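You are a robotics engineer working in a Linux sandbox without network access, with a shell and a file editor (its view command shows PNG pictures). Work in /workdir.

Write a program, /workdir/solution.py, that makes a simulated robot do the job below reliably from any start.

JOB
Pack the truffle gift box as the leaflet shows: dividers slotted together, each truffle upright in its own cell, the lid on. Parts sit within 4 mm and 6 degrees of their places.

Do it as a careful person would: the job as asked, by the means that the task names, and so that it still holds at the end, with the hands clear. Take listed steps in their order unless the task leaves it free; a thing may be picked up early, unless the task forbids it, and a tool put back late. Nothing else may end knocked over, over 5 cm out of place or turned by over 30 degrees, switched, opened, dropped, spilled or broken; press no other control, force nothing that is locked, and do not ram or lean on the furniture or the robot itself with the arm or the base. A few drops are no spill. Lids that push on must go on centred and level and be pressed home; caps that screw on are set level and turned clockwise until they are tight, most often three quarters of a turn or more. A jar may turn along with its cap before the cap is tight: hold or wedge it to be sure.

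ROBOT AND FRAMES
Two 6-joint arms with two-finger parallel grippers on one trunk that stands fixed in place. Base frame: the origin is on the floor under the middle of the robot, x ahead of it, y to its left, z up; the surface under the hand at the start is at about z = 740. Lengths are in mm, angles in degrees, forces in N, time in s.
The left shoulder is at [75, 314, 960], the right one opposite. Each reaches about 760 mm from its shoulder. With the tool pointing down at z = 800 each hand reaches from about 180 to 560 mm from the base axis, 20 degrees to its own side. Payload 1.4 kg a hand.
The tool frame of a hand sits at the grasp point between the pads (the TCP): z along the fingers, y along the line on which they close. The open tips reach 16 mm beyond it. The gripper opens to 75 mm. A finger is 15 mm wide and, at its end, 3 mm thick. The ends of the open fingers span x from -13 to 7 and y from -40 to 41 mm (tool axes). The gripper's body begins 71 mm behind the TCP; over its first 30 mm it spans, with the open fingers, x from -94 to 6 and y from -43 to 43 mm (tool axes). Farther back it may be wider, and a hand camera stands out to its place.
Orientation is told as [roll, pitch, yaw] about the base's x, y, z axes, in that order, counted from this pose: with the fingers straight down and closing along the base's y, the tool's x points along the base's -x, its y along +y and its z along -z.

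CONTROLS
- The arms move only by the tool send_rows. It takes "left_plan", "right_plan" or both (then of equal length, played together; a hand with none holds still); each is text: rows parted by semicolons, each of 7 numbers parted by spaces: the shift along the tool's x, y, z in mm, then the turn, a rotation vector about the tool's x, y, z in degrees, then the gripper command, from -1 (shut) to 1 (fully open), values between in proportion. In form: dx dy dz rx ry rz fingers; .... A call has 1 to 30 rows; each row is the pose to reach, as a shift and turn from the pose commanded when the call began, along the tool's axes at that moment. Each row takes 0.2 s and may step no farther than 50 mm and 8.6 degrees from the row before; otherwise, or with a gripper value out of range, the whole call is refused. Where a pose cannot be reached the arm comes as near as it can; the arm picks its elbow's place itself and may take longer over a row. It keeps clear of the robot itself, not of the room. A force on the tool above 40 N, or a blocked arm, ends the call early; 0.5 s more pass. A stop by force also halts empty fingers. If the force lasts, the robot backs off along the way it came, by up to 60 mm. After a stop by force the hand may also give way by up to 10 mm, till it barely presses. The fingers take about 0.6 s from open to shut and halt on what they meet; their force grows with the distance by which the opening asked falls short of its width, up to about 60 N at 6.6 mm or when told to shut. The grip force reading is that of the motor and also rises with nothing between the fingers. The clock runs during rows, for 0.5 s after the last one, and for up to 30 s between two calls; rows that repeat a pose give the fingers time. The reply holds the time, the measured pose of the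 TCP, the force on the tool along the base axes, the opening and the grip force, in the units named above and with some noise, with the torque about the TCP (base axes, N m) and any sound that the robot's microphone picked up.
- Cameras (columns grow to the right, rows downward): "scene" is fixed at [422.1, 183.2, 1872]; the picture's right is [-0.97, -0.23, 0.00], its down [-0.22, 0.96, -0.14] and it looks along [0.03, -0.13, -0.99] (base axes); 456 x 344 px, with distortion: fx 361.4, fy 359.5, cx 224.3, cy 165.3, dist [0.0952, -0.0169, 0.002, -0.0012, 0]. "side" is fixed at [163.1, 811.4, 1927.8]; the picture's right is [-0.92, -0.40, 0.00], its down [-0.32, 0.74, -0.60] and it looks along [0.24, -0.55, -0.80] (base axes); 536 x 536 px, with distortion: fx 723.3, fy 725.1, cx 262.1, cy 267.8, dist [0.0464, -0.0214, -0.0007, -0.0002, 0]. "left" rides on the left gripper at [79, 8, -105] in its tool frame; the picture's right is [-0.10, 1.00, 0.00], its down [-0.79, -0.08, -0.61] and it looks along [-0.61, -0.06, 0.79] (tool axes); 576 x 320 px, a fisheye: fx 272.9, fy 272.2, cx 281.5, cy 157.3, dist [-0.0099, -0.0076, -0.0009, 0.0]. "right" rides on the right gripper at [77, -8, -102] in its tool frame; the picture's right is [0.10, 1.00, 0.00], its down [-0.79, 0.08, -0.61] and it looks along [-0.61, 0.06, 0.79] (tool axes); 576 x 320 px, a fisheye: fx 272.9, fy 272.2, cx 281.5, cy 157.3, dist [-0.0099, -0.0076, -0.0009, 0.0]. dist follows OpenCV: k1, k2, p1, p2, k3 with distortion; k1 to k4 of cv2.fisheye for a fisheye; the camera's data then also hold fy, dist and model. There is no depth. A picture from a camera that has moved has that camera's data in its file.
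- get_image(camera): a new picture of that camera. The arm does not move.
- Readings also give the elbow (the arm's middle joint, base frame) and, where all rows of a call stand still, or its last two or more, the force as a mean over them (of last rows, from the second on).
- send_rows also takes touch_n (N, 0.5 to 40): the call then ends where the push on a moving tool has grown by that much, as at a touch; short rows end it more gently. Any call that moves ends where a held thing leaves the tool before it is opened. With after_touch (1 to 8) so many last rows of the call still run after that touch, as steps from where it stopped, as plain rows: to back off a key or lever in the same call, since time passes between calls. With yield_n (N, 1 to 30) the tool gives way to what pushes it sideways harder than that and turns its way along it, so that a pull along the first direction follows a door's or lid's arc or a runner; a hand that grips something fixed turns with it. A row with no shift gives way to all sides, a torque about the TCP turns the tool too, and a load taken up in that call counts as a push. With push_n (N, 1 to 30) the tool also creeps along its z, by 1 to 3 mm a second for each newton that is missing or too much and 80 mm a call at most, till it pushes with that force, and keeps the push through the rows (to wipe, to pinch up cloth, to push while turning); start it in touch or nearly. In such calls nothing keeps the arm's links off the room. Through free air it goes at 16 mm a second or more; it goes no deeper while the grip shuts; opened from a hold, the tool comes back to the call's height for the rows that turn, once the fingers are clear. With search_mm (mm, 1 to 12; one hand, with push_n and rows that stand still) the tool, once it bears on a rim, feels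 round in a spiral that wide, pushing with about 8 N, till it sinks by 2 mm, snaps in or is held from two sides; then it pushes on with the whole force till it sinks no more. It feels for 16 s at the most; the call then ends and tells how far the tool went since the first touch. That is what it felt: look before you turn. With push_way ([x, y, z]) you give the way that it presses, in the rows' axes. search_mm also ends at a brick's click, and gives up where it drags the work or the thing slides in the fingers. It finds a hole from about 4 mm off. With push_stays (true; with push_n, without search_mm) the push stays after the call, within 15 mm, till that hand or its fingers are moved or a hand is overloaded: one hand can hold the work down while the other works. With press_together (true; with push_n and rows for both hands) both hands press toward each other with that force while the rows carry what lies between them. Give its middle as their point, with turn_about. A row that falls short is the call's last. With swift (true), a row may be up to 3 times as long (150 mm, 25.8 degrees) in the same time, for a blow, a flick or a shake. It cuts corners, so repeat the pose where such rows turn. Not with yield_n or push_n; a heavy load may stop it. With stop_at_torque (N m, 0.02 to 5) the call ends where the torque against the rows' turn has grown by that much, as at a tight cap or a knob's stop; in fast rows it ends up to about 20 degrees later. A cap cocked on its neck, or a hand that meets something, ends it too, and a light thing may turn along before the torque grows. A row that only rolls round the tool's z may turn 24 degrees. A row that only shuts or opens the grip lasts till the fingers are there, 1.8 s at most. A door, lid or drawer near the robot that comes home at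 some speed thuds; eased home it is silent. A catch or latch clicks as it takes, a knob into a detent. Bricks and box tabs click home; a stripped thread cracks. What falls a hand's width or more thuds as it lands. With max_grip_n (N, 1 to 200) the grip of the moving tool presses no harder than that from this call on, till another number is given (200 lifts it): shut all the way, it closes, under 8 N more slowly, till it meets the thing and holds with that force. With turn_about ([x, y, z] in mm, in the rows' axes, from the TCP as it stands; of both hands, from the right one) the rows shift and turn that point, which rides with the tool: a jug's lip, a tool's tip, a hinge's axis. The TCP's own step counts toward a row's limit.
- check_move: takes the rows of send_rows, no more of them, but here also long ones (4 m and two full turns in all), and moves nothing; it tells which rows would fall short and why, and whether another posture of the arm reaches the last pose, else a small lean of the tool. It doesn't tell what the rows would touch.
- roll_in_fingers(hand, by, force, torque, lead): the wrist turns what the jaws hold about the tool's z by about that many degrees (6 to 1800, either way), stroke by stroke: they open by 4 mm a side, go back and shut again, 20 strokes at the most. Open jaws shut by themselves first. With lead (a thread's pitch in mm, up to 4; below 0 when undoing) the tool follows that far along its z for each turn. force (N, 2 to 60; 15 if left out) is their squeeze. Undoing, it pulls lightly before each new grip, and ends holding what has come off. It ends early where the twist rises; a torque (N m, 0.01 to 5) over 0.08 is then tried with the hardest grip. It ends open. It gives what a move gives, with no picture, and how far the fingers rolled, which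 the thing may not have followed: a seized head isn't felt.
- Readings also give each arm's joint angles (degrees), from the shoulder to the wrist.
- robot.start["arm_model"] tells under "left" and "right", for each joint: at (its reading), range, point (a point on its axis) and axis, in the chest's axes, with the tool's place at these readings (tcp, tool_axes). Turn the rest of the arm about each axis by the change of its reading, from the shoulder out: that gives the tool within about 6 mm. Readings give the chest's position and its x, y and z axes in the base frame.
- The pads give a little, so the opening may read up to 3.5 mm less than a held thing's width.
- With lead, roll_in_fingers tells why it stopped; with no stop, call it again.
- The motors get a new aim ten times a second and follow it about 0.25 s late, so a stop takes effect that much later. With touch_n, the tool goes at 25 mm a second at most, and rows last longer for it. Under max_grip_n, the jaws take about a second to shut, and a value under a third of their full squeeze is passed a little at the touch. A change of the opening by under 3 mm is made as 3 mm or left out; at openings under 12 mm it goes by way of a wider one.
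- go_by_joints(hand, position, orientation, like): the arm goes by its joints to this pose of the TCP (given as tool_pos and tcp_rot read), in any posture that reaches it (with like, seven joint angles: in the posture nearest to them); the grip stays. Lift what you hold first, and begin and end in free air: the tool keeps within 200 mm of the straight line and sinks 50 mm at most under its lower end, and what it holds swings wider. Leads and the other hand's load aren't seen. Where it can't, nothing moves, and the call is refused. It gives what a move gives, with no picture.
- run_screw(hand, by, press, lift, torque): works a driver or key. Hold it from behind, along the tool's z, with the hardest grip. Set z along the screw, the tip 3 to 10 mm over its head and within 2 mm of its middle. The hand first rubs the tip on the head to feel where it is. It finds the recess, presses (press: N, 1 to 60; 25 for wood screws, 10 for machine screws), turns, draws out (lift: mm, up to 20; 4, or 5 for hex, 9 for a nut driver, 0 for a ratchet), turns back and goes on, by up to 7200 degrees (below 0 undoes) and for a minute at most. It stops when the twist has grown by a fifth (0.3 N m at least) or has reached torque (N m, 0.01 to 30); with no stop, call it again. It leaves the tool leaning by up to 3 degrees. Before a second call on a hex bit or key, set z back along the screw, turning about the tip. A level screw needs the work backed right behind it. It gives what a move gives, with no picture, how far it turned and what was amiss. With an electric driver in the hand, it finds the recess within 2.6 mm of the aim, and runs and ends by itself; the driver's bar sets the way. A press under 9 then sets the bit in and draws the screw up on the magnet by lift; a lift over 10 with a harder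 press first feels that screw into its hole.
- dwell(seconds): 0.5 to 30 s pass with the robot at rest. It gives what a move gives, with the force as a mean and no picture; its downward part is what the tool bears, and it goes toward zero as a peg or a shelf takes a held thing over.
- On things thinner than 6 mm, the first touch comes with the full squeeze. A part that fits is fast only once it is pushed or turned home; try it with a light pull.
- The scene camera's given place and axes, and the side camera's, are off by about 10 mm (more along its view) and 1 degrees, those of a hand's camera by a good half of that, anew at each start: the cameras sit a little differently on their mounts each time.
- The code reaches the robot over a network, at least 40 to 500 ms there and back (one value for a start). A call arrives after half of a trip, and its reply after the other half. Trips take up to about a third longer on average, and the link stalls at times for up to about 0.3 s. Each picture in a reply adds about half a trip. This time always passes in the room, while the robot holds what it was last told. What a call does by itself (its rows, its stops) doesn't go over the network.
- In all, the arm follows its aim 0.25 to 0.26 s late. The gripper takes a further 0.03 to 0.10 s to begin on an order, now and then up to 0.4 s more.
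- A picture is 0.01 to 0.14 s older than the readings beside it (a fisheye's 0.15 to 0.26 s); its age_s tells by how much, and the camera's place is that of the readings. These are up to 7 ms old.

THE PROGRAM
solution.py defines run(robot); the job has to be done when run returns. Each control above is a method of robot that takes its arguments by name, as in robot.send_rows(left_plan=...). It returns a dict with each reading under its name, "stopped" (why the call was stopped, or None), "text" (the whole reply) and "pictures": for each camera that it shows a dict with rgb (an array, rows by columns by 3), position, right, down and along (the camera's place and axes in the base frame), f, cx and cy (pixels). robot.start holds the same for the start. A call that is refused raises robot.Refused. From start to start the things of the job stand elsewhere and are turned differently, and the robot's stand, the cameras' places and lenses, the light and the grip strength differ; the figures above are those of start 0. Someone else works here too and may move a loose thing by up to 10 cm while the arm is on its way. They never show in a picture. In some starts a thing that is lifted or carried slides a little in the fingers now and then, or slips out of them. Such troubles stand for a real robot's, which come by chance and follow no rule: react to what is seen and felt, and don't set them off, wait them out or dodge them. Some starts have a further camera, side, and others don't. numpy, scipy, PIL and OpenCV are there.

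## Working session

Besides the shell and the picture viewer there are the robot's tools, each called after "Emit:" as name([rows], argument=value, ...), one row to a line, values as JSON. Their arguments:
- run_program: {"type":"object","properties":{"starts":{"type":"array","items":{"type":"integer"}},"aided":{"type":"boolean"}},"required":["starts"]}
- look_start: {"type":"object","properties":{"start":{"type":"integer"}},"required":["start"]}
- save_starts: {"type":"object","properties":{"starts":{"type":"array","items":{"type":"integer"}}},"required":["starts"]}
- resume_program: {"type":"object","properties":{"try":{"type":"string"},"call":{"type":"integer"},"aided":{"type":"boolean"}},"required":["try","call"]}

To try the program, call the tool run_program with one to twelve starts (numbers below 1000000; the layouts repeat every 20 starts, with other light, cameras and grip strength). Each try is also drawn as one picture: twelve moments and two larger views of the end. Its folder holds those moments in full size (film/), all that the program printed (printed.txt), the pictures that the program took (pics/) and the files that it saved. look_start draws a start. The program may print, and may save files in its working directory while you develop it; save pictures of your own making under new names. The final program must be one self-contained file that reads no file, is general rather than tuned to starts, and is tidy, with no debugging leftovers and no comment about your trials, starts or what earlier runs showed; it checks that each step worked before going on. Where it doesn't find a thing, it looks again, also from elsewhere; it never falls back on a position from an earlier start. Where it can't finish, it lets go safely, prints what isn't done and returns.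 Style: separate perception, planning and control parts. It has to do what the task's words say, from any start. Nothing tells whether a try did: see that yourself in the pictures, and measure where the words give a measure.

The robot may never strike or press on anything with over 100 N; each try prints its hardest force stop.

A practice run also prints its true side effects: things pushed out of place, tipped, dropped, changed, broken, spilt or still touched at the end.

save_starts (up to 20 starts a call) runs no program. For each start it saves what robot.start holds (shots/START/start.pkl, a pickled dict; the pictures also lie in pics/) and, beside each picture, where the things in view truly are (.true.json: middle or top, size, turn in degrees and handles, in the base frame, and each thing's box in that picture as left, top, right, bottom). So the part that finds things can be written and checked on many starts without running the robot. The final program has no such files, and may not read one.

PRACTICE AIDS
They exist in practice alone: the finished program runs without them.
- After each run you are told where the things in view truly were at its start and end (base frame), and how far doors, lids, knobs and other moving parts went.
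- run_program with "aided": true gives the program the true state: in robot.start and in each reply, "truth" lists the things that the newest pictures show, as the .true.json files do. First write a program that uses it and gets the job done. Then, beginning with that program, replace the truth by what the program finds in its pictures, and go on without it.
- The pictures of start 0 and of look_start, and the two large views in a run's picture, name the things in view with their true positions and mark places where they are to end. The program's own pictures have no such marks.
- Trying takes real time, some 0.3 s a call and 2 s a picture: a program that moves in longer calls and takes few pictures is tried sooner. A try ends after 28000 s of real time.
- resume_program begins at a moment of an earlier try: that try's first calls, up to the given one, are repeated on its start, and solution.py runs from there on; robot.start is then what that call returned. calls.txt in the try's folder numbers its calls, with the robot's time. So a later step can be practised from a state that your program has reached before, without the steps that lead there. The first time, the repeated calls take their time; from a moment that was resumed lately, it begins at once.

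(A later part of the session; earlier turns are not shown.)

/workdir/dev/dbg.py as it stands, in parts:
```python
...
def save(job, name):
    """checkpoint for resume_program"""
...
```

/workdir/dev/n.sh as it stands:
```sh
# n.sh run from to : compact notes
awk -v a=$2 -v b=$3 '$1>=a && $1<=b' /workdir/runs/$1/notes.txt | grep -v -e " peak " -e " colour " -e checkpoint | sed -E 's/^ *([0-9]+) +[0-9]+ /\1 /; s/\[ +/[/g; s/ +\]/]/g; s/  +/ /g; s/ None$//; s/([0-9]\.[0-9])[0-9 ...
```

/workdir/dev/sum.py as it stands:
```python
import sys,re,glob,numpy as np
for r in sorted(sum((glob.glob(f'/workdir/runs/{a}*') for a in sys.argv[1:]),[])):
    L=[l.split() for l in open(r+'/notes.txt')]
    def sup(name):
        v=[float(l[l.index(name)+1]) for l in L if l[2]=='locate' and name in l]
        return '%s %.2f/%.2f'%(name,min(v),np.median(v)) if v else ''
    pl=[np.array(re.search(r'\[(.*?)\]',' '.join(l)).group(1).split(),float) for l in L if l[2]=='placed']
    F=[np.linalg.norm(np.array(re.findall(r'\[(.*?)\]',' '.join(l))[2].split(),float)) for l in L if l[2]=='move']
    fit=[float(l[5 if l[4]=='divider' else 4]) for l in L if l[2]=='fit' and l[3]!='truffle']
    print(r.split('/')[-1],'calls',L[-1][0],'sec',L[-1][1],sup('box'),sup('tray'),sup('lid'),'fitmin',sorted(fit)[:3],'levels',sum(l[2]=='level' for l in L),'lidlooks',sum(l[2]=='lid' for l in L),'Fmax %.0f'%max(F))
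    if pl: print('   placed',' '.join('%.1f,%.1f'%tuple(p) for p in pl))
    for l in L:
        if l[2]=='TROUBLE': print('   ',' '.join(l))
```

```bash
cd /workdir; cat src/55_plan.py
```

```text
# ======================================================================
# Planning
# ======================================================================

WORK_PLACE = (400.0, 10.0)
TOLERANCE = 2.6                               # a truffle that is seen farther off is centred anew
CLEAR = BOX_SIZE[2] + 36                      # a carried card's foot above the table
HOVER = RIB_TOP + 2.5                         # the same, just before it meets a slot
IN_CELL = 2 * TRUFFLE_RADIUS + 1.5            # an opening that frees a truffle and still fits a cell
AROUND = 46.0                                 # an opening that goes round a free-standing truffle
PITCHES = (20, 0, 38, -22)                    # the last two have the camera or the gripper's body just over the box
RELEASE = (1.2, 0.0, 5.5)                     # where a truffle is let go: high, so that the open fingers don't wedge
LID_LEAD = (-0.6, 0.8, 0.0)                   # the lid is aimed inward, since friction takes a sinking hand outward
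IN_PLANE = np.array([1, 0, 1, 0, 1, 0])        # how a card can move between the pads
WINDOW = (RIB_TOP + BOX_SIZE[2]) / 2          # between the dividers' tops and the box's rim

# Places from which to look at the box: ahead, aside, height, yaw.
INTO_CELLS = [(-20, 45, 100, -30), (-20, -45, 100, 30)]
ROUND_BOX = [(-110, -60, 150, 35), (-170, 40, 130, -15), (40, 0, 130, 0)] + INTO_CELLS
# The same for a tray. Each survey shifts them otherwise, so that the fingers hide other parts of it.
ROUND_TRAY = np.array([(-90, 50, 130, -45), (-125, 0, 130, 0), (-90, -50, 130, 45)])
SURVEY_SHIFTS = [(0, 0, 0, 0), (40, 25, 0, 0), (40, -25, 0, 0), (0, 35, 25, -10), (0, -35, 25, 10), (65, 0, 15, 0)]

# The leaflet: the parts in their order, as (kind, place in the box's frame).
PATTERN = {"carob": [(1.5, 1), (-1.5, 1), (1.5, -1), (-1.5, -1)],
           "coconut": [(1.5, 0), (-1.5, 0), (0.5, 1), (-0.5, -1)],
           "raspberry": [(0.5, 0), (-0.5, 0), (-0.5, 1), (0.5, -1)]}
DIVIDERS = ([("long divider", flat_pose(0, v * CELL, BOX_WALL, 0)) for v in (0.5, -0.5)]
            + [("short divider", flat_pose(u * CELL, 0, BOX_WALL, 90)) for u in (0, 1, -1)])
TRUFFLES = [(kind, flat_pose(u * CELL, v * CELL, BOX_WALL, 90 if v else 0)) for kind in PATTERN for u, v in PATTERN[kind]]


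def parking_pose(side):
    return tool_pose((280, 310 * side, TABLE_Z + 130))


def at_work_place(box, within, turned):
    return np.hypot(*(box.pose[:2, 3] - WORK_PLACE)) < within and abs(wrap(heading(box.pose) - 90, 180)) < turned


def bearing(arm, T):
    x, y = T[:2, 3] - arm.chain.root[:2]
    return np.degrees(np.arctan2(y, x))


def facing(T, direction):
    """The pose of a thing that is alike end for end, with its x axis as near to the direction as can be."""
    return T @ turn(z=180) if abs(wrap(heading(T) - direction)) > 90 else T


def facing_on(site, place, direction):
    return inverse(site.pose) @ facing(site.pose @ place, direction)


def tips_at(point, yaw=0.0, pitch=0.0, roll=0.0):
    """The tool pose that has its fingertips at the point."""
    return tool_pose(point, yaw, pitch, roll) @ shift(z=-FINGERTIP)


def least_lean(arm, make, most=45):
    """Of the poses make(angle), that with the least angle which the arm reaches."""
    return next((make(angle) for angle in range(0, most, 2) if arm.reaches(make(angle))), make(most))


def viewpoint(arm, site, ahead, aside, height, yaw=0.0, pitch=10.0):
    """A tool pose near the site, told as the arm faces it."""
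    frame = flat_pose(*site.pose[:2, 3], TABLE_Z, bearing(arm, site.pose))
    return least_lean(arm, lambda more: frame @ tool_pose((ahead, aside, height), yaw, pitch + more))


def watching_pose(arm, box):
    """Beside the box, clear of the other hand."""
    x, y = box.pose[:2, 3]
    return tool_pose((x - 10, y + 185 * arm.side, TABLE_Z + 125), -25 * arm.side, 16)


def lidding_pose(box):
    """Over the box, turned as the hand that brings the lid."""
    return facing(box.pose, 90) @ turn(z=-90) @ tool_pose((-30, 0, 105), pitch=15)


def wall_grip(arm, end, depth):
    """The tool pose that pinches the box's wall at this end, in that end's frame."""
    wall = (BOX_SIZE[0] - BOX_WALL / 2, 0, BOX_SIZE[2] - depth)
    return inverse(end) @ least_lean(arm, lambda pitch: end @ tips_at(wall, -90 * arm.side, 18 + pitch))


def card_grip(card, along=0.0, depth=9.0, pitch=0.0, roll=0.0):
    """The tool pose whose fingers straddle a standing card's top."""
    return card @ shift(along, 0, CARD_HEIGHT - depth / 2) @ tips_at((0, 0, 0), 0, pitch, roll) @ shift(z=depth / 2)


def card_pinch(shape):
    """How a card is held, in its own frame: a long one with an end in view, a short one so that the fingers fit a cell."""
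    return card_grip(np.eye(4), -24) if shape is LONG_DIVIDER else card_grip(np.eye(4), -4, pitch=12)


def card_rest(shape, place):
    """Where a card can be stood askew in the box, to make it level in the fingers."""
    if shape is LONG_DIVIDER:
        return place @ turn(z=24)
    way = 1 if place[:2, 3] @ place[:2, 1] < 1 else -1
    return flat_pose(0, 0, BOX_WALL + CARD_HEIGHT, heading(place) + 45 * way)


def centred(held, point):
    """A thing's pose in the tool frame once the fingers have shut on this point of it."""
    return shift(y=-apply(held, point)[1]) @ held


def at_height(T, z):
    return shift(z=z - T[2, 3]) @ T


def truffle_grip(cell):
    """How a truffle is held for this cell, in its own frame: the hand leans clear of the walls."""
    u, v = cell[:2, 3]
    corner = abs(u) > CELL and abs(v) > CELL / 2
    return tips_at(Truffle.CENTRE, pitch=20, roll=9 * np.sign(cell[:2, 3] @ cell[:2, 1]) * corner) @ shift(z=2.5)


def clearance(points, parts):
    """How far the points stay above the table and off these parts, (shape, pose) each."""
    gaps = [points[..., 2].min(-1) - TABLE_Z]
    for shape, T in parts:
        local = apply(inverse(T), points)
        gaps += [np.maximum(low - local, local - high).max(-1).min(-1) for low, high in shape.blocks]
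    return np.min(gaps, 0)


def obstacles(sites, goal):
    """The sites and all on them but the truffle at the goal, which two of them may list."""
    parts = [(shape, site.pose @ T) for site in sites for shape, T in [(site.shape, np.eye(4))] + site.parts()]
    return [(shape, T) for shape, T in parts
            if not isinstance(shape, Truffle) or np.linalg.norm((T - goal)[:3, 3]) > TRUFFLE_RADIUS]


def facing_arm(arm, T):
    return flat_pose(*T[:3, 3], bearing(arm, T))


def is_ready(arm, tray, truffle, box):
    """Whether a truffle stands upright on the tray, with room for the fingers."""
    T = facing_arm(arm, tray.pose @ truffle.place)
    room = clearance(apply(T @ stray_grip(0, 20), hand_points(AROUND)), obstacles([tray, box], T))
    note("room", float(room))
    return truffle.shape is TRUFFLE and truffle.place[2, 3] > 1 and room > 1


def stray_grip(yaw, pitch, roll=0.0):
    return tips_at(Truffle.CENTRE, yaw, pitch, roll) @ shift(z=4)


def righting_grips(arm, T, axis, parts):
    """How to take a truffle that lies at T with its top along the axis, and how to hold it when it is set down.

    The hand stands it up by changing its own pitch; what tilt is left, the cup's flat foot takes out.
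    """
    def tilt_left(grip, pitch):
        return np.degrees(np.arccos(np.clip(rotate(stray_grip(0, pitch) @ inverse(grip), axis)[2], -1, 1)))

    options, points = [], hand_points(AROUND - 4)
    for yaw, pitch, roll in product(range(0, 360, 15), PITCHES, (0, -12, 12)):
        grip, away = stray_grip(yaw, pitch, roll), abs(wrap(heading(T) + yaw - bearing(arm, T)))
        if away < 110 and arm.reaches(T @ grip) and arm.reaches(shift(z=60) @ T @ grip):
            left, last = min((max(tilt_left(grip, last), 15) + abs(last - 20) / 20, last) for last in PITCHES)
            room = min(clearance(apply(T @ grip, points), parts), 6)
            cost = left + away / 20 + abs(pitch - 20) / 20 + abs(roll) / 6 - 3 * room - 30 * min(room, 0)
            options.append((cost, yaw, pitch, roll, last))
    if not options:
        raise Trouble("can't reach a stray truffle")
    _, *angles, last = min(options)
    note("righting", min(options))
    return stray_grip(*angles), stray_grip(0, last)


def free_spot(arm, tray, grip, parts):
    """A place on the tray where the hand can set a truffle down with this grip."""
    spots = [facing_arm(arm, tray.pose @ pose(point)) for point in tray_grid(-30)[::8, ::8].reshape(-1, 3)]
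    points = np.vstack([apply(grip, hand_points(AROUND)), Truffle.CENTRE + 25 * ALL_ROUND[:200:5]])
    spots = [T for T in spots if arm.reaches(T @ grip) and arm.reaches(shift(z=70) @ T @ grip)]
    if not spots:
        raise Trouble("can't reach the " + tray.name)
    others = [(shape, T) for shape, T in parts if shape is not TRAY]
    roomiest = max(spots, key=lambda T: min(clearance(apply(T, points), others), 14) - apart(T, tray.pose) / 100)
    return inverse(tray.pose) @ roomiest


def centring_pinch(arm, box, truffle, cell):
    """The tool pose, in the box's frame, and the opening at which the closing fingers push a truffle to its cell's middle.

    They close along the larger part of its offset, and stay as high on its top as that offset needs.
    """
    off = truffle.place[:2, 3] - cell[:2, 3]
    frame = facing_on(box, flat_pose(*cell[:3, 3], 90 if abs(off[0]) > abs(off[1]) else 0), -45 * arm.side)
    along, across = off @ frame[:2, :2]
    outward = cell[:2, 3] @ frame[:2, 1]
    roll = 5 * np.sign(outward) * (abs(outward) > 0.75 * CELL)
    half = np.clip(IN_CELL / 2 - 1 - abs(across), 9, 11.3)
    middle, height = Truffle.CENTRE + (along / 2, 0, 0), np.sqrt(TRUFFLE_RADIUS ** 2 - half ** 2)
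    tool = least_lean(arm, lambda pitch: box.pose @ frame @ tips_at(middle, 0, pitch, roll) @ shift(z=-height))
    return inverse(box.pose) @ tool, 2 * half - 1.5


def lid_seat(box):
    return facing_on(box, shift(z=BOX_SIZE[2] - LID_SKIRT), 90)


def knob_grip(lid, pitch):
    return lid @ tips_at((0, 0, (KNOB_FOOT + KNOB_TOP) / 2), -90, pitch) @ shift(z=9)
```

```bash
cd /workdir; sh dev/n.sh 043_start3006 10 22 200; ls runs/043_start3006/pics | awk -F_ '$1+0>=17 && $1+0<=36' | grep png | tr '\n' ' '; sed -n 18,30p runs/043_start3006/calls.txt | cut -c1-400; cat src/45_eye.py | sed -n 1,130p
```

```text
10 move left [279.6 309.3 870.2] [-0.4 -0.7 0.2 -0.2 0.1 -0.3] [2.2 0. 0.5] 75.00
11 move left [279.5 309.3 869.9] [-0.3 -0.3 -0.2 0.1 0.1 -0.1] [2.3 0.3 -0.7] 20.50
13 move left [279.6 310. 870.] [-0.2 0.3 -0.1 0.1 0.1 0.1] [-2.1 -0.9 -0.3] 45.50
15 move left [280.1 309.6 870.] [0.3 -0.0 -0.1 0.1 0.1 0.0] [0.6 -0.1 0.9] 74.60
16 mount left 0.9 [-2.8 -2.7 2.8 -0.4 -0.2 -0.1]
16 step find the box, the lid and the trays
17 step calibrate the left arm
18 move left [511.7 31.9 851.7] [2.5 2.2 1.7 0.1 -0.1 0.4] [-0.3 1.2 0.9] 74.60
19 locate left box 0.7 [-2.6 11.1 -3.7 4.1 -3.4 -2.1]
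20 move left [595.6 71.2 825.0] [-1.6 0.3 -0.8 -0.1 0.2 0.0] [3.2 -1.4 2.7] 30.10
21 locate left box 0.8 [66.3 -6.5 1.2 2.2 -0.2 -0.3]
22 move left [626.9 128.9 795.0] [-3.7 0.8 -3.8 0.6 1.1 0.1] [8.8 -2.1 -2.5] 30.10
019_left.png 020_scene.png 023_left.png 025_left.png 028_left.png 029_left.png 036_scene.png 18 27.3 s send_rows
19 27.4 s get_image
20 29.8 s send_rows
21 29.9 s get_image
22 32.8 s send_rows
23 33.0 s get_image
24 34.3 s get_image
25 37.1 s send_rows
26 37.8 s send_rows
27 39.3 s send_rows
28 43.5 s send_rows
29 43.7 s get_image
30 52.9 s send_rows


class Thing:
    """A loose part; place is its pose on the site where it stands, held that in the tool frame."""

    def __init__(self, kind, shape, place):
        self.kind, self.shape, self.place = kind, shape, place
        self.held = self.source = None


class Site:
    """A tray, the box or the lid, with the things that stand on or in it."""

    def __init__(self, name, shape):
        self.name, self.shape, self.things = name, shape, []
        self.pose = self.last_seen = self.home = None
        self.surveys = 0

    def take_hint(self, found):
        """Takes a rough new pose, unless it only confirms the old one or lies farther off than anything gets pushed."""
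        if self.pose is None:
            self.pose = found
        elif self.shape is not LID and self.last_seen is not None and apart(self.last_seen, found) > 160:
            return
        elif apart(self.pose, found) > 25 or abs(wrap(heading(self.pose) - heading(found), 180)) > 6:
            self.pose = facing(found, heading(self.pose))

    def distance(self, thing):
        """How far ahead of the robot the thing stands."""
        return (self.pose @ thing.place)[0, 3]

    def parts(self, without=None):
        return [(thing.shape, thing.place) for thing in self.things if thing is not without]

    @property
    def truffles(self):
        return [thing for thing in self.things if isinstance(thing.shape, Truffle)]

    def hides(self, points, eye, without=None):
        return np.any([shape.hides(apply(inverse(T), points), apply(inverse(T), eye))
                       for shape, T in [(self.shape, np.eye(4))] + self.parts(without)], 0)

    def sights(self, view, eye, placer, others):
        """The edges by which the site is found. Loose cards only hide others: their places are less sure."""
        parts, sights = [(self.shape, np.eye(4))] + self.parts(), []
        for channel in {view.suited_to(shape): None for shape, _ in parts if not isinstance(shape, Divider)}:
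            own = [part for part in parts if view.suited_to(part[0]) is channel]
            rest = [part for part in parts if view.suited_to(part[0]) is not channel]
            sights.append((channel, visible_edges(own, eye, rest + list(others)), placer))
        return sights

    def align(self, view):
        """Corrects the view's pose by all that is listed on the site."""
        back = inverse(view.pose)
        sights = self.sights(view, view.pose[:3, 3], lambda x: back @ twist(x), [])
        fit = Fit(sights, (3, 3, 2.5, 0.5, 0.5, 1), slack=1.75).search(draws=1000)
        note("align", fit.support, fit.x)
        view.pose = inverse(back @ twist(fit.x))

    def fit(self, thing, views, spread=(2, 2, 1)):
        """Fits the thing's place to the views; returns how much of its outline they confirm.

        The spread is (along, across, turn). A card may also lean; its top is what counts.
        """
        others = self.parts(thing) + [(self.shape, np.eye(4))]
        top, free = shift(z=CARD_HEIGHT - 4), np.eye(6)[[0, 1, 5, 3]]
        spread = np.array([*spread, 2.0]) * ((1, 1, 0.001, 0.001) if isinstance(thing.shape, Truffle) else 1)

        def placed(x):
            return thing.place @ top @ twist(x @ free) @ inverse(top)

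        def prepared(x):
            T = placed(x)
            sights = [(view.suited_to(thing.shape),
                       visible_edges([(thing.shape, T)], view.pose[:3, 3], others).moved(inverse(T)),
                       lambda x, back=inverse(view.pose): back @ placed(x)) for view in views]
            return Fit(sights, spread, x, slack=1.3)

        fit = prepared(np.zeros(4))
        fit = fit.search(draws=600, finalists=3) if max(spread) > 2 else fit.refine((4, 3))
        fit = prepared(fit.x).refine((3, 2))
        note("fit", thing.kind, fit.support, fit.x, fit=fit if len(views) == 1 else None)
        if fit.support > 0.4:
            thing.place = thing.place @ planar(fit.x)
        return fit.support


# How far a look may correct (the site's shift, its turn, the hand's height, its lean).
NEAR, FAR, UNKNOWN = (4, 1.5, 2.5, 0.7), (35, 10, 4, 1), (18, 4, 5, 3.5)


class Eye:
    """The camera on one hand. What it sees of a site also corrects that hand's height and lean."""

    def __init__(self, robot, arm):
        self.robot, self.arm = robot, arm
        first = View(robot.start["pictures"][arm.hand])
        self.mount = self.told_mount = inverse(arm.read_pose) @ first.pose
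        self.grey = first.grey

    def picture(self):
        view = View(self.robot.get_image(camera=self.arm.hand)["pictures"][self.arm.hand])
        self.arm.read_pose = view.pose @ inverse(self.told_mount)
        return view

    def fit_mount(self, shots):
        """Finds how the camera sits from pictures of the fingers, (view, opening) each."""
        back = inverse(self.mount)
        fit = Fit([(view, finger_edges(opening), lambda x: twist(x) @ back) for view, opening in shots],
                  (4, 4, 8, 0.6, 0.6, 0.6)).search()
        note("mount", self.arm.hand, fit.support, fit.x)
        if fit.support > 0.7:
            self.mount = inverse(twist(fit.x) @ back)
        return fit.support > 0.7

    def view(self):
        """A picture with the gripper left out, posed in the tool frame."""
        view = self.picture()
        for hull in hand_hulls(self.arm.opening):
            view.hide(apply(inverse(self.mount), hull), 3)
        view.pose = self.mount
        return view

    def look(self, site, spreads=(NEAR, FAR), covers=(), keep=True, least=0.42):
        """Takes a picture and finds the site in it; returns the view, posed in the site's frame, or None.

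        covers lists what else hides a part of the site, as (shape, pose in the site's frame).
        A hand that presses on something is bent: then don't keep the corrections.
        """
        view = self.view()
```

```bash
cd /workdir; python - <<'E'
from PIL import Image
ims=[Image.open(f'runs/043_start3006/pics/{n}') for n in ('023_left.png','025_left.png','028_left.png','029_left.png')]
W=Image.new('RGB',(1152,640))
for k,i in enumerate(ims): W.paste(i,(576*(k%2),320*(k//2)))
W.save('/tmp/a.png')
E
sed -n 130,210p src/45_eye.py
```

```text
        view = self.view()
        hand, back, start, load = self.arm.pose, inverse(self.mount), site.pose, self.arm.load

        def change(x):
            return x[..., 3:] @ np.eye(6)[[2, 3, 4]]

        def placer(x):
            return back @ inverse(displaced(hand, change(x))) @ start @ planar(x)

        def prepared(x, spread):
            camera = inverse(placer(x))
            others = list(covers) + ([(load.shape, camera @ back @ load.held)] if load else [])
            return Fit(site.sights(view, camera[:3, 3], placer, others), np.array(spread)[[0, 0, 1, 2, 3, 3]],
                       x, slack=1.75 if site.shape is TRAY else 1.0)

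        best = None
        for spread in spreads:
            x = prepared(np.zeros(6), spread).search(draws=int(np.clip(250 * spread[0], 800, 9000))).x
            fit = prepared(x, spread).refine((3, 2))
            if best is None or fit.support > best.support + 0.03:
                best = fit
            if best.support > 0.7 and np.all(np.abs(best.x) < 2.2 * best.spread):
                break
        note("locate", self.arm.hand, site.name, best.support, best.x, fit=best)
        if best.support < least:
            return None
        view.pose, view.grey = inverse(placer(best.x)), self.grey
        if keep:
            site.pose = site.last_seen = start @ planar(best.x)
            self.arm.correct(change(best.x))
        return view

    def hand_in(self, view):
        """The tool's pose in the frame that the view is posed in."""
        return view.pose @ inverse(self.mount)

    def in_hand(self, view, shape, guess, *spreads):
        """The pose of the held thing in the tool frame, or None if it isn't there."""
        start = inverse(self.mount) @ guess
        edges = visible_edges([(shape, np.eye(4))], inverse(start)[:3, 3])
        best = None
        for spread in spreads:
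            fit = Fit([(view, edges, lambda x: start @ twist(x))], spread).search(draws=500 * spread[0], finalists=12)
            if best is None or fit.support > best.support + 0.05:
                best = fit
            if best.support > 0.75:
                break
        note("in_hand", best.support, best.x, fit=best)
        return guess @ twist(best.x) if best.support > 0.45 else None

    def card_in_hand(self, view, shape, guess):
        """The same for a card, which shows edge on: where its gold ends tells how it lies lengthwise."""
        offsets, width = np.arange(-16, 20, 0.25), 12
        line = apply(inverse(self.mount) @ guess, np.outer(offsets - shape.half, (1, 0, 0)))
        at = view.pixels(line)
        gold = np.convolve(view.golden.colours(at)[:, 0] - DULL, np.ones(width) / width, "same")
        rise = (np.roll(gold, -width // 2) - np.roll(gold, width // 2)) * view.shows(at)
        end = width + rise[width:-width].argmax()
        note("card", offsets[end], rise[end], np.median(gold[end:]))
        level = np.median(gold[end:])
        if level < 15:
            return None
        return guess @ shift(offsets[end]) if rise[end] > 0.55 * level else guess

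    def learn(self, site, sightings):
        """Fits the arm's errors to sightings of the site: (pose read, the site's pose in the tool frame) each."""
        arm, start = self.arm, site.pose

        def misfit(x):
            arm.set_errors(x[:3], x[3:6])
            hands = [arm.true_pose(read) for read, _ in sightings]
            seen = [start @ planar(x[6:]) @ inverse(relative) for _, relative in sightings]
            drift = np.mean([hand[:3, 3] - read[:3, 3] for hand, (read, _) in zip(hands, sightings)], 0)
            return np.concatenate([difference(a, b) / (1, 1, 1.5, 0.3, 0.3, 0.3) for a, b in zip(hands, seen)]
                                  + [x[:3] / 4, drift / (1, 1, 10)])

        x = least_squares(misfit, np.zeros(9), x_scale=(1, 1, 1, 3, 3, 3, 3, 3, 1), ftol=1e-4).x
        worst = np.abs(misfit(x)).max()
        note("learn", arm.hand, x, float(worst))
        site.pose = start @ planar(x[6:])
        return worst < 4
```

View /tmp/a.png

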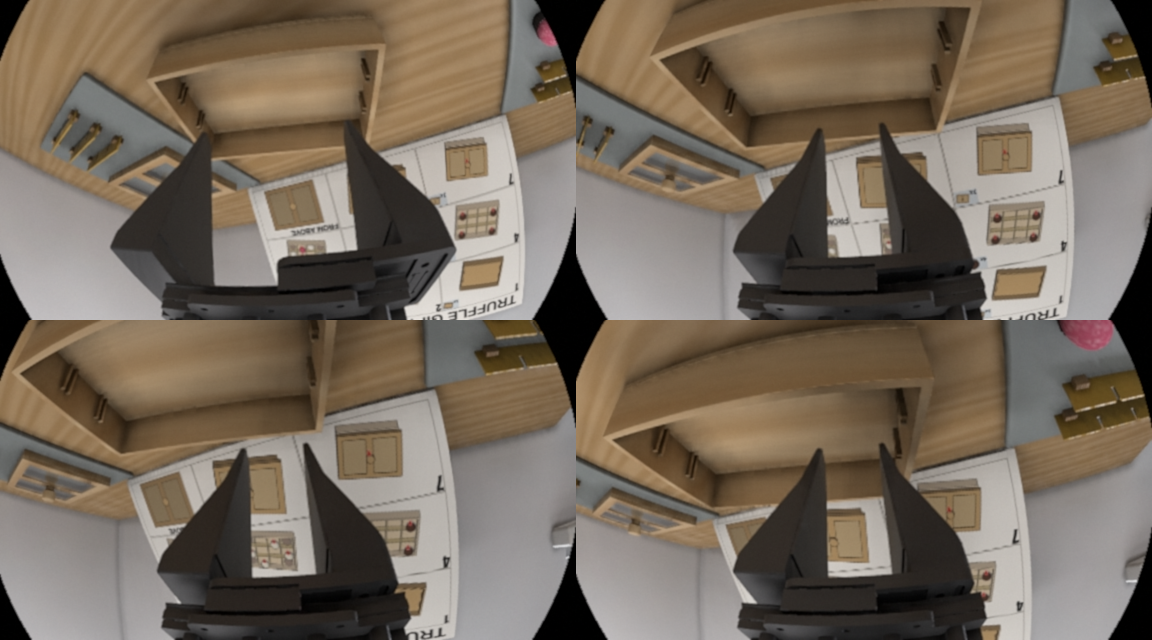

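```bash
cd /workdir; grep -n "def apart" -A4 src/10_geom.py; grep -E " (step|level|offset|card) " runs/043_start1004/notes.txt | grep -v truffle | sed -E 's/^ *([0-9]+) +[0-9]+ /\1 /; s/\[ +/[/g; s/ +\]/]/g; s/  +/ /g; s/([0-9]\.[0-9])[0-9]([] ])/\1\2/g' | cut -c1-130 | head -70
```

```text
0 step wake the right arm
8 step wake the left arm
16 step find the box, the lid and the trays
17 step calibrate the left arm
36 step calibrate the right arm
44 step place a long divider
73 card -1.2 38.9 46.40
75 level [0. -0. 1.5 0.1 0.0 0.] []
81 offset [-0.4 -1.4 0.9 -0.4 0.2 0.2] [] []
83 offset [0.1 -0.7 0.7 0.0 0.0 0.0] [] []
94 offset [0.3 -0.1 -0.6 0.5 0.2 -0.2] [] []
96 step place a long divider
109 card 1.0 36.2 44.26
111 level [-0. 0. 1.7 -0.0 -0.1 0.] []
117 offset [-0.2 -1.4 1.9 -0.1 0.3 0.8] [] []
119 offset [1. -0.1 0.9 0.2 -0.1 -0.1] [] []
130 offset [-0.2 -0.6 -0.4 0.1 0.1 -0.2] [] []
132 step place a short divider
151 card -5.2 59.5 77.84
153 level [0. -0.0 4.0 0.2 0.0 0.] []
159 offset [0.3 0.9 2.3 -0.2 0.0 0.3] [] []
161 offset [0.3 -0.3 -0.4 -0.1 -0.0 0.0] [] []
172 offset [0.4 -0.7 0.1 0.0 -0.1 -0.1] [] []
174 step place a short divider
186 card -8.0 43.7 74.53
188 level [0.0 0.0 6.6 -0.1 0.2 -0.] []
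194 offset [1.4 0.6 4.1 -0.3 -0.8 0.0] [] []
196 offset [0.9 0.8 0.6 0.0 -0.5 0.0] [] []
206 offset [0.9 -0.1 0.2 -0.0 -0.3 -0.0] [] []
208 step place a short divider
219 card 8.2 11.4 75.10
221 level [-0.0 0.0 5.2 -0.6 -0.3 0.] []
227 offset [2.5 -1.3 6.3 0.1 -0.6 -0.5] [] []
230 card 6.5 12.2 78.02
232 level [-0. 0. 1.0 -0.2 -0.2 0.] []
238 offset [3.7 -2.0 7.6 0.4 -1.1 -0.7] [] []
241 card 5.5 10.8 81.33
243 level [0.0 0.0 2.0 -0.3 0.3 -0.] []
249 offset [13.0 -3.5 2.6 -0.3 -1.3 -2.8] [] []
251 offset [0.8 -0.2 1.3 0.0 -0.0 -0.2] [] []
258 offset [1.1 -2.0 10.4 0.1 0.2 -0.4] [] []
266 card -2.7 75.9 83.59
268 level [-0.0 -0.0 -3.6 -0.6 0.0 -0.] []
274 offset [-0.4 -4.3 3.1 -0.3 -0.2 -0.8] [] []
276 offset [-0.4 -0.0 -0.3 -0.2 0.1 0.3] [] []
283 offset [-0.9 1.1 8.7 0.1 0.2 0.7] [] []
286 card 1.7 72.6 83.41
288 level [0. -0. 0.4 0.2 0.1 0.] []
294 offset [1.0 -4.0 4.0 -0.3 0.0 -1.0] [] []
296 offset [1. 0.5 -0.3 -0.2 -0.3 0.1] [] []
306 offset [0.8 0.4 -0.2 -0.0 -0.1 0.3] [] []
542 step push the left tray back
549 step push the right tray back
572 step match the arms
578 step put the lid on
```

```bash
cd /workdir; a=$(grep "put the lid on" runs/043_start1004/notes.txt | head -1 | awk '{print $1}'); sh dev/n.sh 043_start1004 $a 99999 140 | grep -E " (lid|knob|in_hand) " | grep -v locate | cut -c1-110 | awk '/in_hand/{s=$3; next}{print $0, s}'
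```

```text
578 step put the lid on 
587 knob [0.2 0.7 -0.3 0.1 0.2 0.1] 
593 lid [0.4 1.9 58.5 0.0 -0.1 -179.4] [] [] 0.8
598 lid [0.8 -0.3 40.0 -0.0 -0.0 179.2] [] [] 0.8
603 lid [1.3 1.3 46.2 0.1 -0.4 179.8] [] [] 0.9
608 lid [1.8 -1.1 42.8 -0.3 -0.0 179.6] [] [] 0.9
613 lid [-0.5 -3.9 40.6 -0.1 0.6 179.7] [] [] 0.9
615 lid [-2.2 -1.6 34.9 0.2 -5.6 179.5] [] [] 0.9
617 lid [-0.6 -2.2 43.3 -0.2 -5.4 179.1] [] [] 0.8
622 lid [-0.2 -1.9 43.5 -0.1 -0.2 -180.] [] [] 0.8
627 lid [0.4 -2.7 41.8 0.0 -0.2 -179.8] [] [] 0.8
632 lid [1.6 -2.6 41.5 0.3 -0.2 -179.9] [] [] 0.8
637 lid [1.5 -2.2 42.5 -0.1 0.1 179.7] [] [] 0.9
639 lid [-0.0 -1.3 38.9 -0.2 -0.0 -179.7] [] [] 0.9
641 lid [0.6 -1.8 43.2 0.0 -0.2 -179.7] [] [] 0.9
645 lid [0.9 -1.3 42.7 -0.3 0.2 -179.6] [] [] 0.9
650 lid [1.0 -0.4 43.8 0.3 0.3 -179.9] [] [] 0.9
652 lid [0.9 0.8 38.0 -0.3 0.0 -179.7] [] [] 0.9
654 lid [2.5 -0.0 41.1 0.0 -0.3 -179.6] [] [] 0.9
659 lid [-0.6 2.4 45.7 0.2 -0.8 179.8] [] [] 0.9
663 lid [0.8 1.1 42.1 -0.2 0.1 179.2] [] [] 0.9
668 lid [0.3 -0.5 41.0 0.5 -0.4 -179.9] [] [] 0.9
673 lid [-0.7 -0.1 43.4 -0.4 -0.1 -179.6] [] [] 0.9
675 lid [-1.5 -0.3 33.4 3.5 0.0 -179.9] [] [] 0.9
677 lid [-1.4 0.1 44.6 -3.6 0.1 179.7] [] [] 0.9
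680 lid [1.2 -0.5 42.8 -0.1 0.2 179.8] [] [] 0.9
682 lid [0.4 0.4 43.5 -0.0 0.2 -179.8] [] [] 0.9
684 lid [-0.8 1.7 37.1 -0.5 0.0 -179.8] [] [] 0.9
686 lid [0.5 1. 43.2 0.1 0.6 179.8] [] [] 0.9
691 lid [0.1 0.2 43.2 -0.0 -0.0 179.9] [] [] 0.9
694 lid [-0.7 -1.2 42.8 0.1 -0.1 -179.9] [] [] 0.8
696 lid [-0.6 -0.3 30.1 -0.1 -1.7 179.9] [] [] 0.9
701 lid [-0.5 -0.6 28.0 0.6 0.1 179.9] [] [] 0.9
```

```bash
cd /workdir; sh dev/n.sh 043_start1004 591 640 140 | grep -v -e in_hand -e locate| cut -c1-120
```

```text
592 move right [410.5 14.3 829.3] [2.2 0.2 -0.5 0.0 -0.0 -0.1] [-0.3 -0.2 1.1] 22.70
593 lid [0.4 1.9 58.5 0.0 -0.1 -179.4] [] []
594 move right [409.5 13.6 813.5] [1.8 -0.3 -0.2 -0.1 -0.0 -0.1] [-0.3 -0.3 1.2] 22.70
595 move right [408.0 13.5 812.6] [0.3 -0.4 -1.2 -0.2 0.1 -0.1] [0.4 0.3 -0.1] 22.70
596 move right [407.6 13.7 812.5] [-0.1 -0.2 -1.3 -0.2 0.1 -0.1] [2.2 0.3 -0.7] 22.70
597 move right [407.6 13.5 812.0] [-0.1 -0.4 -1.7 0.0 -0.1 -0.0] [3.7 2.8 -1.8] 22.70
598 lid [0.8 -0.3 40.0 -0.0 -0.0 179.2] [] []
599 move right [408.3 13.5 813.7] [1.1 -0.1 -1.2 0.0 -0.1 -0.5] [1.2 1.2 -3.] 22.70
600 move right [407.6 13.4 814.5] [0.4 -0.2 -0.4 0.0 -0.2 -0.4] [3. 3.1 -1.6] 22.70
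601 move right [407.4 13.7 814.7] [0.2 0.0 -0.2 0.0 -0.2 -0.2] [2.7 1.9 -2.3] 22.70
602 move right [408.4 14.7 817.3] [1.2 1.0 2.4 0.0 -0.2 -0.1] [-1.6 -1.3 -1.3] 22.70
603 lid [1.3 1.3 46.2 0.1 -0.4 179.8] [] []
604 move right [405.9 14.6 815.1] [-0.3 -0.7 1.0 -0.0 -0.0 -0.0] [0.7 1.2 0.7] 22.70
605 move right [406.1 14.9 815.0] [-0.1 -0.4 0.9 -0.0 -0.0 -0.0] [-2.1 -3. -0.6] 22.70
606 move right [406.3 14.8 814.0] [0.0 -0.5 -0.0 -0.1 0.0 0.0] [-2.8 -2.9 -0.5] 22.70
607 move right [406.3 14.9 814.0] [0.0 -0.4 -0.0 -0.1 0.0 0.0] [-2.9 -3.1 -0.8] 22.70
608 lid [1.8 -1.1 42.8 -0.3 -0.0 179.6] [] []
609 move right [406.8 17.5 814.5] [0.3 1.4 0.4 0.2 -0.0 0.2] [-4.5 -3.9 -0.6] 22.70
610 move right [407.1 16.6 814.7] [0.6 0.5 0.5 0.1 0.0 0.0] [-0.2 -0.1 -0.2] 22.70
611 move right [407.0 16.5 814.6] [0.5 0.4 0.4 0.1 0.0 0.1] [-0.7 0.7 0.2] 22.70
612 move right [405.1 15.1 812.3] [-1.3 -0.8 -1.9 -0.1 0.1 0.1] [2.5 1.3 -1.] 22.70
613 lid [-0.5 -3.9 40.6 -0.1 0.6 179.7] [] []
614 move right [405.6 15.4 804.6] [-0.1 -0.2 5.9 -0.0 -0.1 0.0] [-4.2 -2.7 10.9] 22.70
615 lid [-2.2 -1.6 34.9 0.2 -5.6 179.5] [] []
616 move right [405.7 15.6 815.5] [-0.0 -0. -2.1 -0.0 -0.0 0.0] [0.4 0.3 -2.7] 22.70
617 lid [-0.6 -2.2 43.3 -0.2 -5.4 179.1] [] []
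618 move right [409.0 15.6 817.5] [0.7 1.1 2.2 0.3 -0.6 -0.1] [-0.5 1. -0.7] 22.70
619 move right [408.6 14.8 815.4] [0.3 0.3 0.0 -0.0 -0.3 0.1] [-3.3 -2.1 -0.2] 22.70
620 move right [408.7 14.5 815.8] [0.4 -0. 0.4 -0.0 0.1 0.0] [-3.4 -2.6 -0.1] 22.70
621 move right [408.1 14.6 815.2] [-0.1 0.1 -0.1 -0.1 0.1 0.1] [0. 0.8 0.2] 22.70
622 lid [-0.2 -1.9 43.5 -0.1 -0.2 -180.] [] []
623 move right [408.0 14.6 815.3] [-0.2 0.7 0.5 0.0 0.2 0.0] [-0.8 -0.2 1.4] 22.70
624 move right [407.7 13.3 814.3] [-0.5 -0.5 -0.4 -0.0 0.3 -0.1] [-0.2 0.5 -0.1] 22.70
625 move right [407.2 13.2 813.6] [-1.0 -0.6 -1.1 -0.1 0.1 0.1] [1.7 1.2 -1.5] 22.70
626 move right [407.5 13.6 813.9] [-0.7 -0.2 -0.8 -0.1 0.1 0.1] [-2.1 -1.9 -1.5] 22.70
627 lid [0.4 -2.7 41.8 0.0 -0.2 -179.8] [] []
628 move right [408.8 14.0 814.7] [0.4 0.4 -0.2 0.0 -0.0 0.1] [-1.8 -1.8 -1.6] 22.70
629 move right [408.9 14.1 814.8] [0.5 0.5 -0.1 0.0 -0.0 0.1] [-2.2 -2.3 -0.6] 22.70
630 move right [408.7 13.4 814.4] [0.3 -0.1 -0.5 0.0 0.0 0.1] [1.1 2.7 -2.1] 22.70
631 move right [407.9 12.7 813.9] [-0.4 -0.8 -1.1 -0.3 0. -0.0] [-0.3 0.7 -2.3] 22.70
632 lid [1.6 -2.6 41.5 0.3 -0.2 -179.9] [] []
633 move right [407.9 13.0 814.2] [-0.6 -0.7 -1.2 -0.1 0.1 0.1] [0.2 0. -1.8] 22.70
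634 move right [409.0 14.1 815.7] [0.4 0.3 0.4 0.0 -0.0 0.1] [-2. -1.4 -1.7] 22.70
635 move right [407.6 13.7 814.9] [-0.9 -0.0 -0.5 -0.1 0.1 -0.0] [1.9 3.7 -1.6] 22.70
636 move right [408.4 13.4 815.1] [-0.1 -0.3 -0.2 -0.0 0.0 -0.1] [-0.8 -0.3 -1.7] 22.70
637 lid [1.5 -2.2 42.5 -0.1 0.1 179.7] [] []
638 move right [408.3 13.8 808.7] [-0.1 0.2 10.0 0.0 -0.0 -0.0] [-1.3 -0.6 15.8] 22.70
639 lid [-0.0 -1.3 38.9 -0.2 -0.0 -179.7] [] []
640 move right [408.2 13.8 816.3] [-0.2 0.2 -1.3 0.1 -0.2 0.0] [0.1 0.7 -3.5] 22.70
```

```bash
cd /workdir; sh dev/n.sh 043_start1004 219 296 140 | grep -v -e in_hand -e locate | cut -c1-120
```

```text
219 card 8.2 11.4 75.10
220 move right [409.5 31.8 789.9] [0.4 1.0 3.1 0.4 -0.1 0.1] [-2.1 -2.3 1.3] 2.20
221 level [-0.0 0.0 5.2 -0.6 -0.3 0.] []
222 move right [409.5 31.6 789.9] [0.4 0.8 3.1 0.2 -0.2 0.0] [-1.1 -1.6 0.8] 1.50
223 move right [410.1 31.3 799.8] [0.9 0.6 0.3 -0.0 -0.2 -0.0] [-0.4 0. -0.8] 1.50
225 move right [406.0 68.7 800.4] [1.4 0.3 4.3 0.4 -0.1 -0.7] [-4.6 -5.6 2.3] 1.50
226 move right [405.9 68.6 800.2] [1.3 0.2 6.1 0.2 -0. -0.5] [4.5 2.8 6.9] 1.50
227 offset [2.5 -1.3 6.3 0.1 -0.6 -0.5] [] []
228 move right [404.4 69.8 840.4] [1.1 -0.4 0.8 -0.2 -0.1 -0.2] [0.3 -0.8 -1.4] 1.50
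229 move right [408.5 34.2 839.7] [0.1 1.0 0.1 0.1 0.1 0.3] [3.1 2.5 -1.2] 1.50
230 card 6.5 12.2 78.02
231 move right [409.6 29.6 788.8] [-0.2 -0.1 3.2 0.0 0.1 -0.1] [0. 0.5 1.3] 2.30
232 level [-0. 0. 1.0 -0.2 -0.2 0.] []
233 move right [409.6 28.9 788.6] [-0.2 -0.8 3.0 0.0 0.1 -0.2] [-0.1 1.4 1.5] 1.50
234 move right [410.4 29.3 797.9] [0.5 -0.3 -0.6 -0.1 -0.0 -0.2] [0.5 0.6 -2.] 1.50
236 move right [406.6 68.1 800.7] [1.1 0.5 5.9 0.7 -0.5 -0.6] [-0.7 -1.2 4.6] 1.50
237 move right [406.4 68.2 800.3] [0.9 0.6 7.5 0.7 -0.4 -0.6] [5.7 4.1 8.3] 1.50
238 offset [3.7 -2.0 7.6 0.4 -1.1 -0.7] [] []
239 move right [403.2 69.5 838.5] [-0.0 -0.8 0.0 -0.1 -0.0 -0.4] [-0.6 -0.9 -2.8] 1.50
240 move right [407.7 33.6 841.4] [-0.6 0.4 2.9 0.1 -0.0 0.2] [0.2 0.8 -0.3] 1.50
241 card 5.5 10.8 81.33
242 move right [410.1 29.2 788.2] [0.0 -0.4 3.7 0.1 -0.0 -0.2] [0.7 1.2 3.1] 2.30
243 level [0.0 0.0 2.0 -0.3 0.3 -0.] []
244 move right [410.3 29.0 788.1] [0.2 -0.6 3.6 0.1 -0.0 -0.3] [1.2 3.1 5.7] 1.60
245 move right [409.5 28.6 795.1] [-0.4 -1.1 -1.3 0.0 0.1 -0.1] [1.3 2.3 -2.1] 1.60
247 move right [410.0 68.1 795.9] [4.9 1.6 3.2 0.4 -1.2 -0.8] [-3.6 -5. 0.6] 1.60
248 move right [409.4 67.6 793.8] [4.3 1.1 3.0 0.2 -1.0 -0.8] [-3. -3.4 0.9] 1.60
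249 offset [13.0 -3.5 2.6 -0.3 -1.3 -2.8] [] []
250 move right [407.3 70.2 792.2] [3.0 0.9 4.4 0.3 -1.0 -0.5] [0.3 -0.8 1.7] 1.60
251 offset [0.8 -0.2 1.3 0.0 -0.0 -0.2] [] []
252 move right [407.4 70.0 787.9] [3.1 0.7 3.0 0.2 -0.8 -0.4] [1.3 1.7 1.3] 1.60
253 move right [407.7 69.9 786.5] [3.4 0.5 4.6 0.2 -0.8 -0.4] [2.5 1.2 3.5] 1.60
254 move right [407.0 69.7 782.8] [2.7 0.4 3.9 0.2 -0.7 -0.4] [1.1 1. 1.5] 1.60
255 move right [407.1 69.6 779.7] [2.8 0.2 3.8 0.2 -0.7 -0.4] [0.5 -0.5 2.] 1.60
256 move right [406.9 69.8 776.9] [2.6 0.5 4.0 0.2 -0.7 -0.3] [0.7 0.1 1.7] 1.60
257 move right [406.7 69.7 776.1] [2.4 0.4 6.2 0.2 -0.7 -0.4] [3.3 3.9 6.7] 1.60
258 offset [1.1 -2.0 10.4 0.1 0.2 -0.4] [] []
259 move right [407.3 69.8 778.1] [0.2 0.1 0.8 0.1 -0.2 -0.0] [4.6 4.5 -0.6] 1.60
260 move right [406.7 68.9 777.5] [-0.3 -0.7 0.2 0.0 -0.2 -0.0] [3.6 3.4 -0.5] 11.60
261 move right [393.1 69.7 777.2] [-1.7 -0.8 -0.0 0.0 0.4 0.1] [4.4 3.4 -0.9] 11.60
262 move right [395.4 70.7 778.7] [0.5 0.1 1.5 0.1 -0.0 -0.0] [-2.1 -3. -0.2] 11.60
263 move right [395.8 70.6 779.1] [0.6 -0.0 1.1 -0.0 -0.1 -0.0] [0.2 1. 0.2] 1.40
264 move right [395.9 69.2 841.3] [0.9 -0.3 -2.3 -0.1 -0.1 -0.1] [0.3 -0.1 -1.6] 1.40
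265 move right [401.6 33.8 844.7] [0.1 0.2 1.0 0.0 -0.2 0.1] [-2.6 -0.9 0.6] 1.40
266 card -2.7 75.9 83.59
267 move right [405.4 28.5 796.9] [-0.2 -0.0 7.2 0.1 -0.1 -0.3] [-0.3 0. 11.3] 2.10
268 level [-0.0 -0.0 -3.6 -0.6 0.0 -0.] []
269 move right [405.5 28.3 796.7] [-0.1 -0.2 7. 0.2 -0.2 -0.3] [1.2 1.8 11.9] 1.40
270 move right [404.6 28.3 805.2] [-0.9 -0.3 -2.1 0.1 0.0 -0.2] [0.1 0. -2.4] 1.40
272 move right [398.6 67.3 805.7] [-0.4 -1.9 1.7 -0.3 -0.0 -0.8] [-5.1 -5.7 0.4] 1.40
273 move right [398.8 67.7 805.0] [-0.2 -1.5 3.0 -0.2 0.0 -0.8] [0.5 -1.2 1.] 1.40
274 offset [-0.4 -4.3 3.1 -0.3 -0.2 -0.8] [] []
275 move right [398.6 72.2 801.5] [-0.5 -1.2 2.6 -0.4 0.1 -0.5] [-1.3 -2.2 1.3] 1.40
276 offset [-0.4 -0.0 -0.3 -0.2 0.1 0.3] [] []
277 move right [399.2 72.0 799.3] [0.1 -1.4 3.6 -0.4 0.1 -0.5] [-0.4 -0.8 1.7] 1.40
278 move right [399.1 72.2 795.8] [-0. -1.2 3.1 -0.4 0.2 -0.4] [-1. -0.4 2.3] 1.40
279 move right [399.3 72.2 792.4] [0.2 -1.2 2.7 -0.4 0.2 -0.4] [0.4 -0.5 0.9] 1.40
280 move right [399.1 72.0 788.7] [-0. -1.4 2.0 -0.3 0.1 -0.4] [1.1 1.8 0.4] 1.40
281 move right [399.0 72.5 786.6] [-0.1 -0.9 2.9 -0.3 0.1 -0.4] [-0.6 0.6 1.9] 1.40
282 move right [399.1 72.0 785.3] [-0. -1.4 4.6 -0.3 0.1 -0.4] [1.1 1.5 5.1] 1.40
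283 offset [-0.9 1.1 8.7 0.1 0.2 0.7] [] []
284 move right [400.2 72.4 845.3] [0.8 0.1 -2.1 -0.1 0.2 0.2] [-0.1 -0.1 -0.8] 1.40
285 move right [406.1 33.6 849.1] [0.4 1.2 1.8 0.0 -0.1 0.5] [-1.6 -2.3 -1.2] 1.40
286 card 1.7 72.6 83.41
287 move right [406.7 31.3 797.9] [-0.1 -0.6 4.4 -0.1 0.0 0.0] [-3.6 -2.6 6.] 2.10
288 level [0. -0. 0.4 0.2 0.1 0.] []
289 move right [406.8 31.1 797.9] [-0.0 -0.8 4.4 -0.1 0.1 -0.0] [-3.3 -2.2 5.1] 1.40
290 move right [406.5 31.1 804.8] [-0.2 -0.8 -2.1 -0.1 0.3 -0.1] [0. 0.5 -1.9] 1.40
292 move right [400.6 65.9 806.2] [0.4 -2.1 2.7 -0.2 -0.0 -0.8] [-0.5 0.1 -0.3] 1.40
293 move right [400.6 66.4 804.9] [0.4 -1.5 3.4 -0.2 -0.0 -0.8] [0. 0.1 0.6] 1.40
294 offset [1.0 -4.0 4.0 -0.3 0.0 -1.0] [] []
295 move right [399.5 70.9 801.2] [0.8 -0.7 3.3 -0.3 -0.3 -0.6] [0.1 -0.7 0.8] 1.40
296 offset [1. 0.5 -0.3 -0.2 -0.3 0.1] [] []
```

```bash
cd /workdir; cat /tmp/st.py | head -30; python dev/sum.py 043 039 036 035 | grep calls | awk '{print $1,$3,$5,$(NF-5),$(NF-4),$(NF-3),$(NF-2),$(NF-1),$NF}'
```

```text
import glob,re,numpy as np
def vec(l): return np.array(l[l.index('[')+1:l.index(']')].split(),float)
import sys
for r in sorted(sum([glob.glob('runs/%s*'%a) for a in sys.argv[1:]],[])):
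    try: t=open(r+'/notes.txt').read()
    except: continue
    if 'step put the lid' not in t: continue
    L=t[t.index('step put the lid'):].split('\n')
    S=[vec(l) for l in L if l.split()[2:3]==['lid']]
    out=[]
    for a,b in zip(S,S[1:]):
        if a[2]>39.5 and b[2]<38.5:
            s=1 if abs(a[5])<90 else -1
            yaw=(a[5]+90)%180-90
            out.append('(%+.1f %+.1f y%+.1f)->(%+.1f %+.1f z%.1f t%+.0f %+.0f)'%(s*a[0],s*a[1],yaw,s*b[0],s*b[1],b[2],b[3],b[4]))
    print(r[5:8],r[-4:],' '.join(out[:6]), len(out))
035_start1001 539 1298 levels 5 lidlooks 12 Fmax 19
035_start1002 602 1205 levels 5 lidlooks 9 Fmax 20
035_start1003 531 1131 levels 5 lidlooks 4 Fmax 18
035_start1008 597 1421 levels 5 lidlooks 4 Fmax 22
035_start1015 679 1554 levels 5 lidlooks 4 Fmax 20
036_start1004 51 122 levels 0 lidlooks 0 Fmax 8
036_start1005 519 1428 levels 5 lidlooks 5 Fmax 21
036_start1006 632 1689 levels 6 lidlooks 7 Fmax 19
036_start1007 529 1357 levels 5 lidlooks 6 Fmax 19
036_start1009 530 1381 levels 5 lidlooks 0 Fmax 12
036_start1010 550 1367 levels 5 lidlooks 4 Fmax 20
036_start1011 543 1439 levels 5 lidlooks 6 Fmax 19
036_start1012 571 1432 levels 5 lidlooks 5 Fmax 21
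036_start1013 640 1497 levels 5 lidlooks 13 Fmax 23
036_start1014 557 1518 levels 5 lidlooks 7 Fmax 18
036_start1016 597 1644 levels 5 lidlooks 6 Fmax 20
036_start1017 557 1332 levels 5 lidlooks 6 Fmax 20
039_start1004 649 1965 levels 23 lidlooks 0 Fmax 22
039_start1009 552 1334 levels 5 lidlooks 0 Fmax 16
039_start3000 597 1342 levels 5 lidlooks 7 Fmax 22
039_start3004 604 1469 levels 5 lidlooks 16 Fmax 18
039_start3013 538 1167 levels 5 lidlooks 5 Fmax 18
039_start3102 571 1235 levels 5 lidlooks 15 Fmax 20
039_start3109 869 1982 levels 5 lidlooks 76 Fmax 16
039_start3110 534 1178 levels 5 lidlooks 4 Fmax 22
043_start1004 705 2061 levels 9 lidlooks 31 Fmax 17
043_start1009 591 1768 levels 5 lidlooks 7 Fmax 19
043_start3001 567 1625 levels 5 lidlooks 6 Fmax 20
043_start3002 613 1855 levels 6 lidlooks 7 Fmax 20
043_start3003 558 1624 levels 5 lidlooks 6 Fmax 21
043_start3005 597 1868 levels 5 lidlooks 6 Fmax 16
043_start3006 569 1723 levels 5 lidlooks 6 Fmax 35
043_start3109 597 1817 levels 5 lidlooks 6 Fmax 26
```

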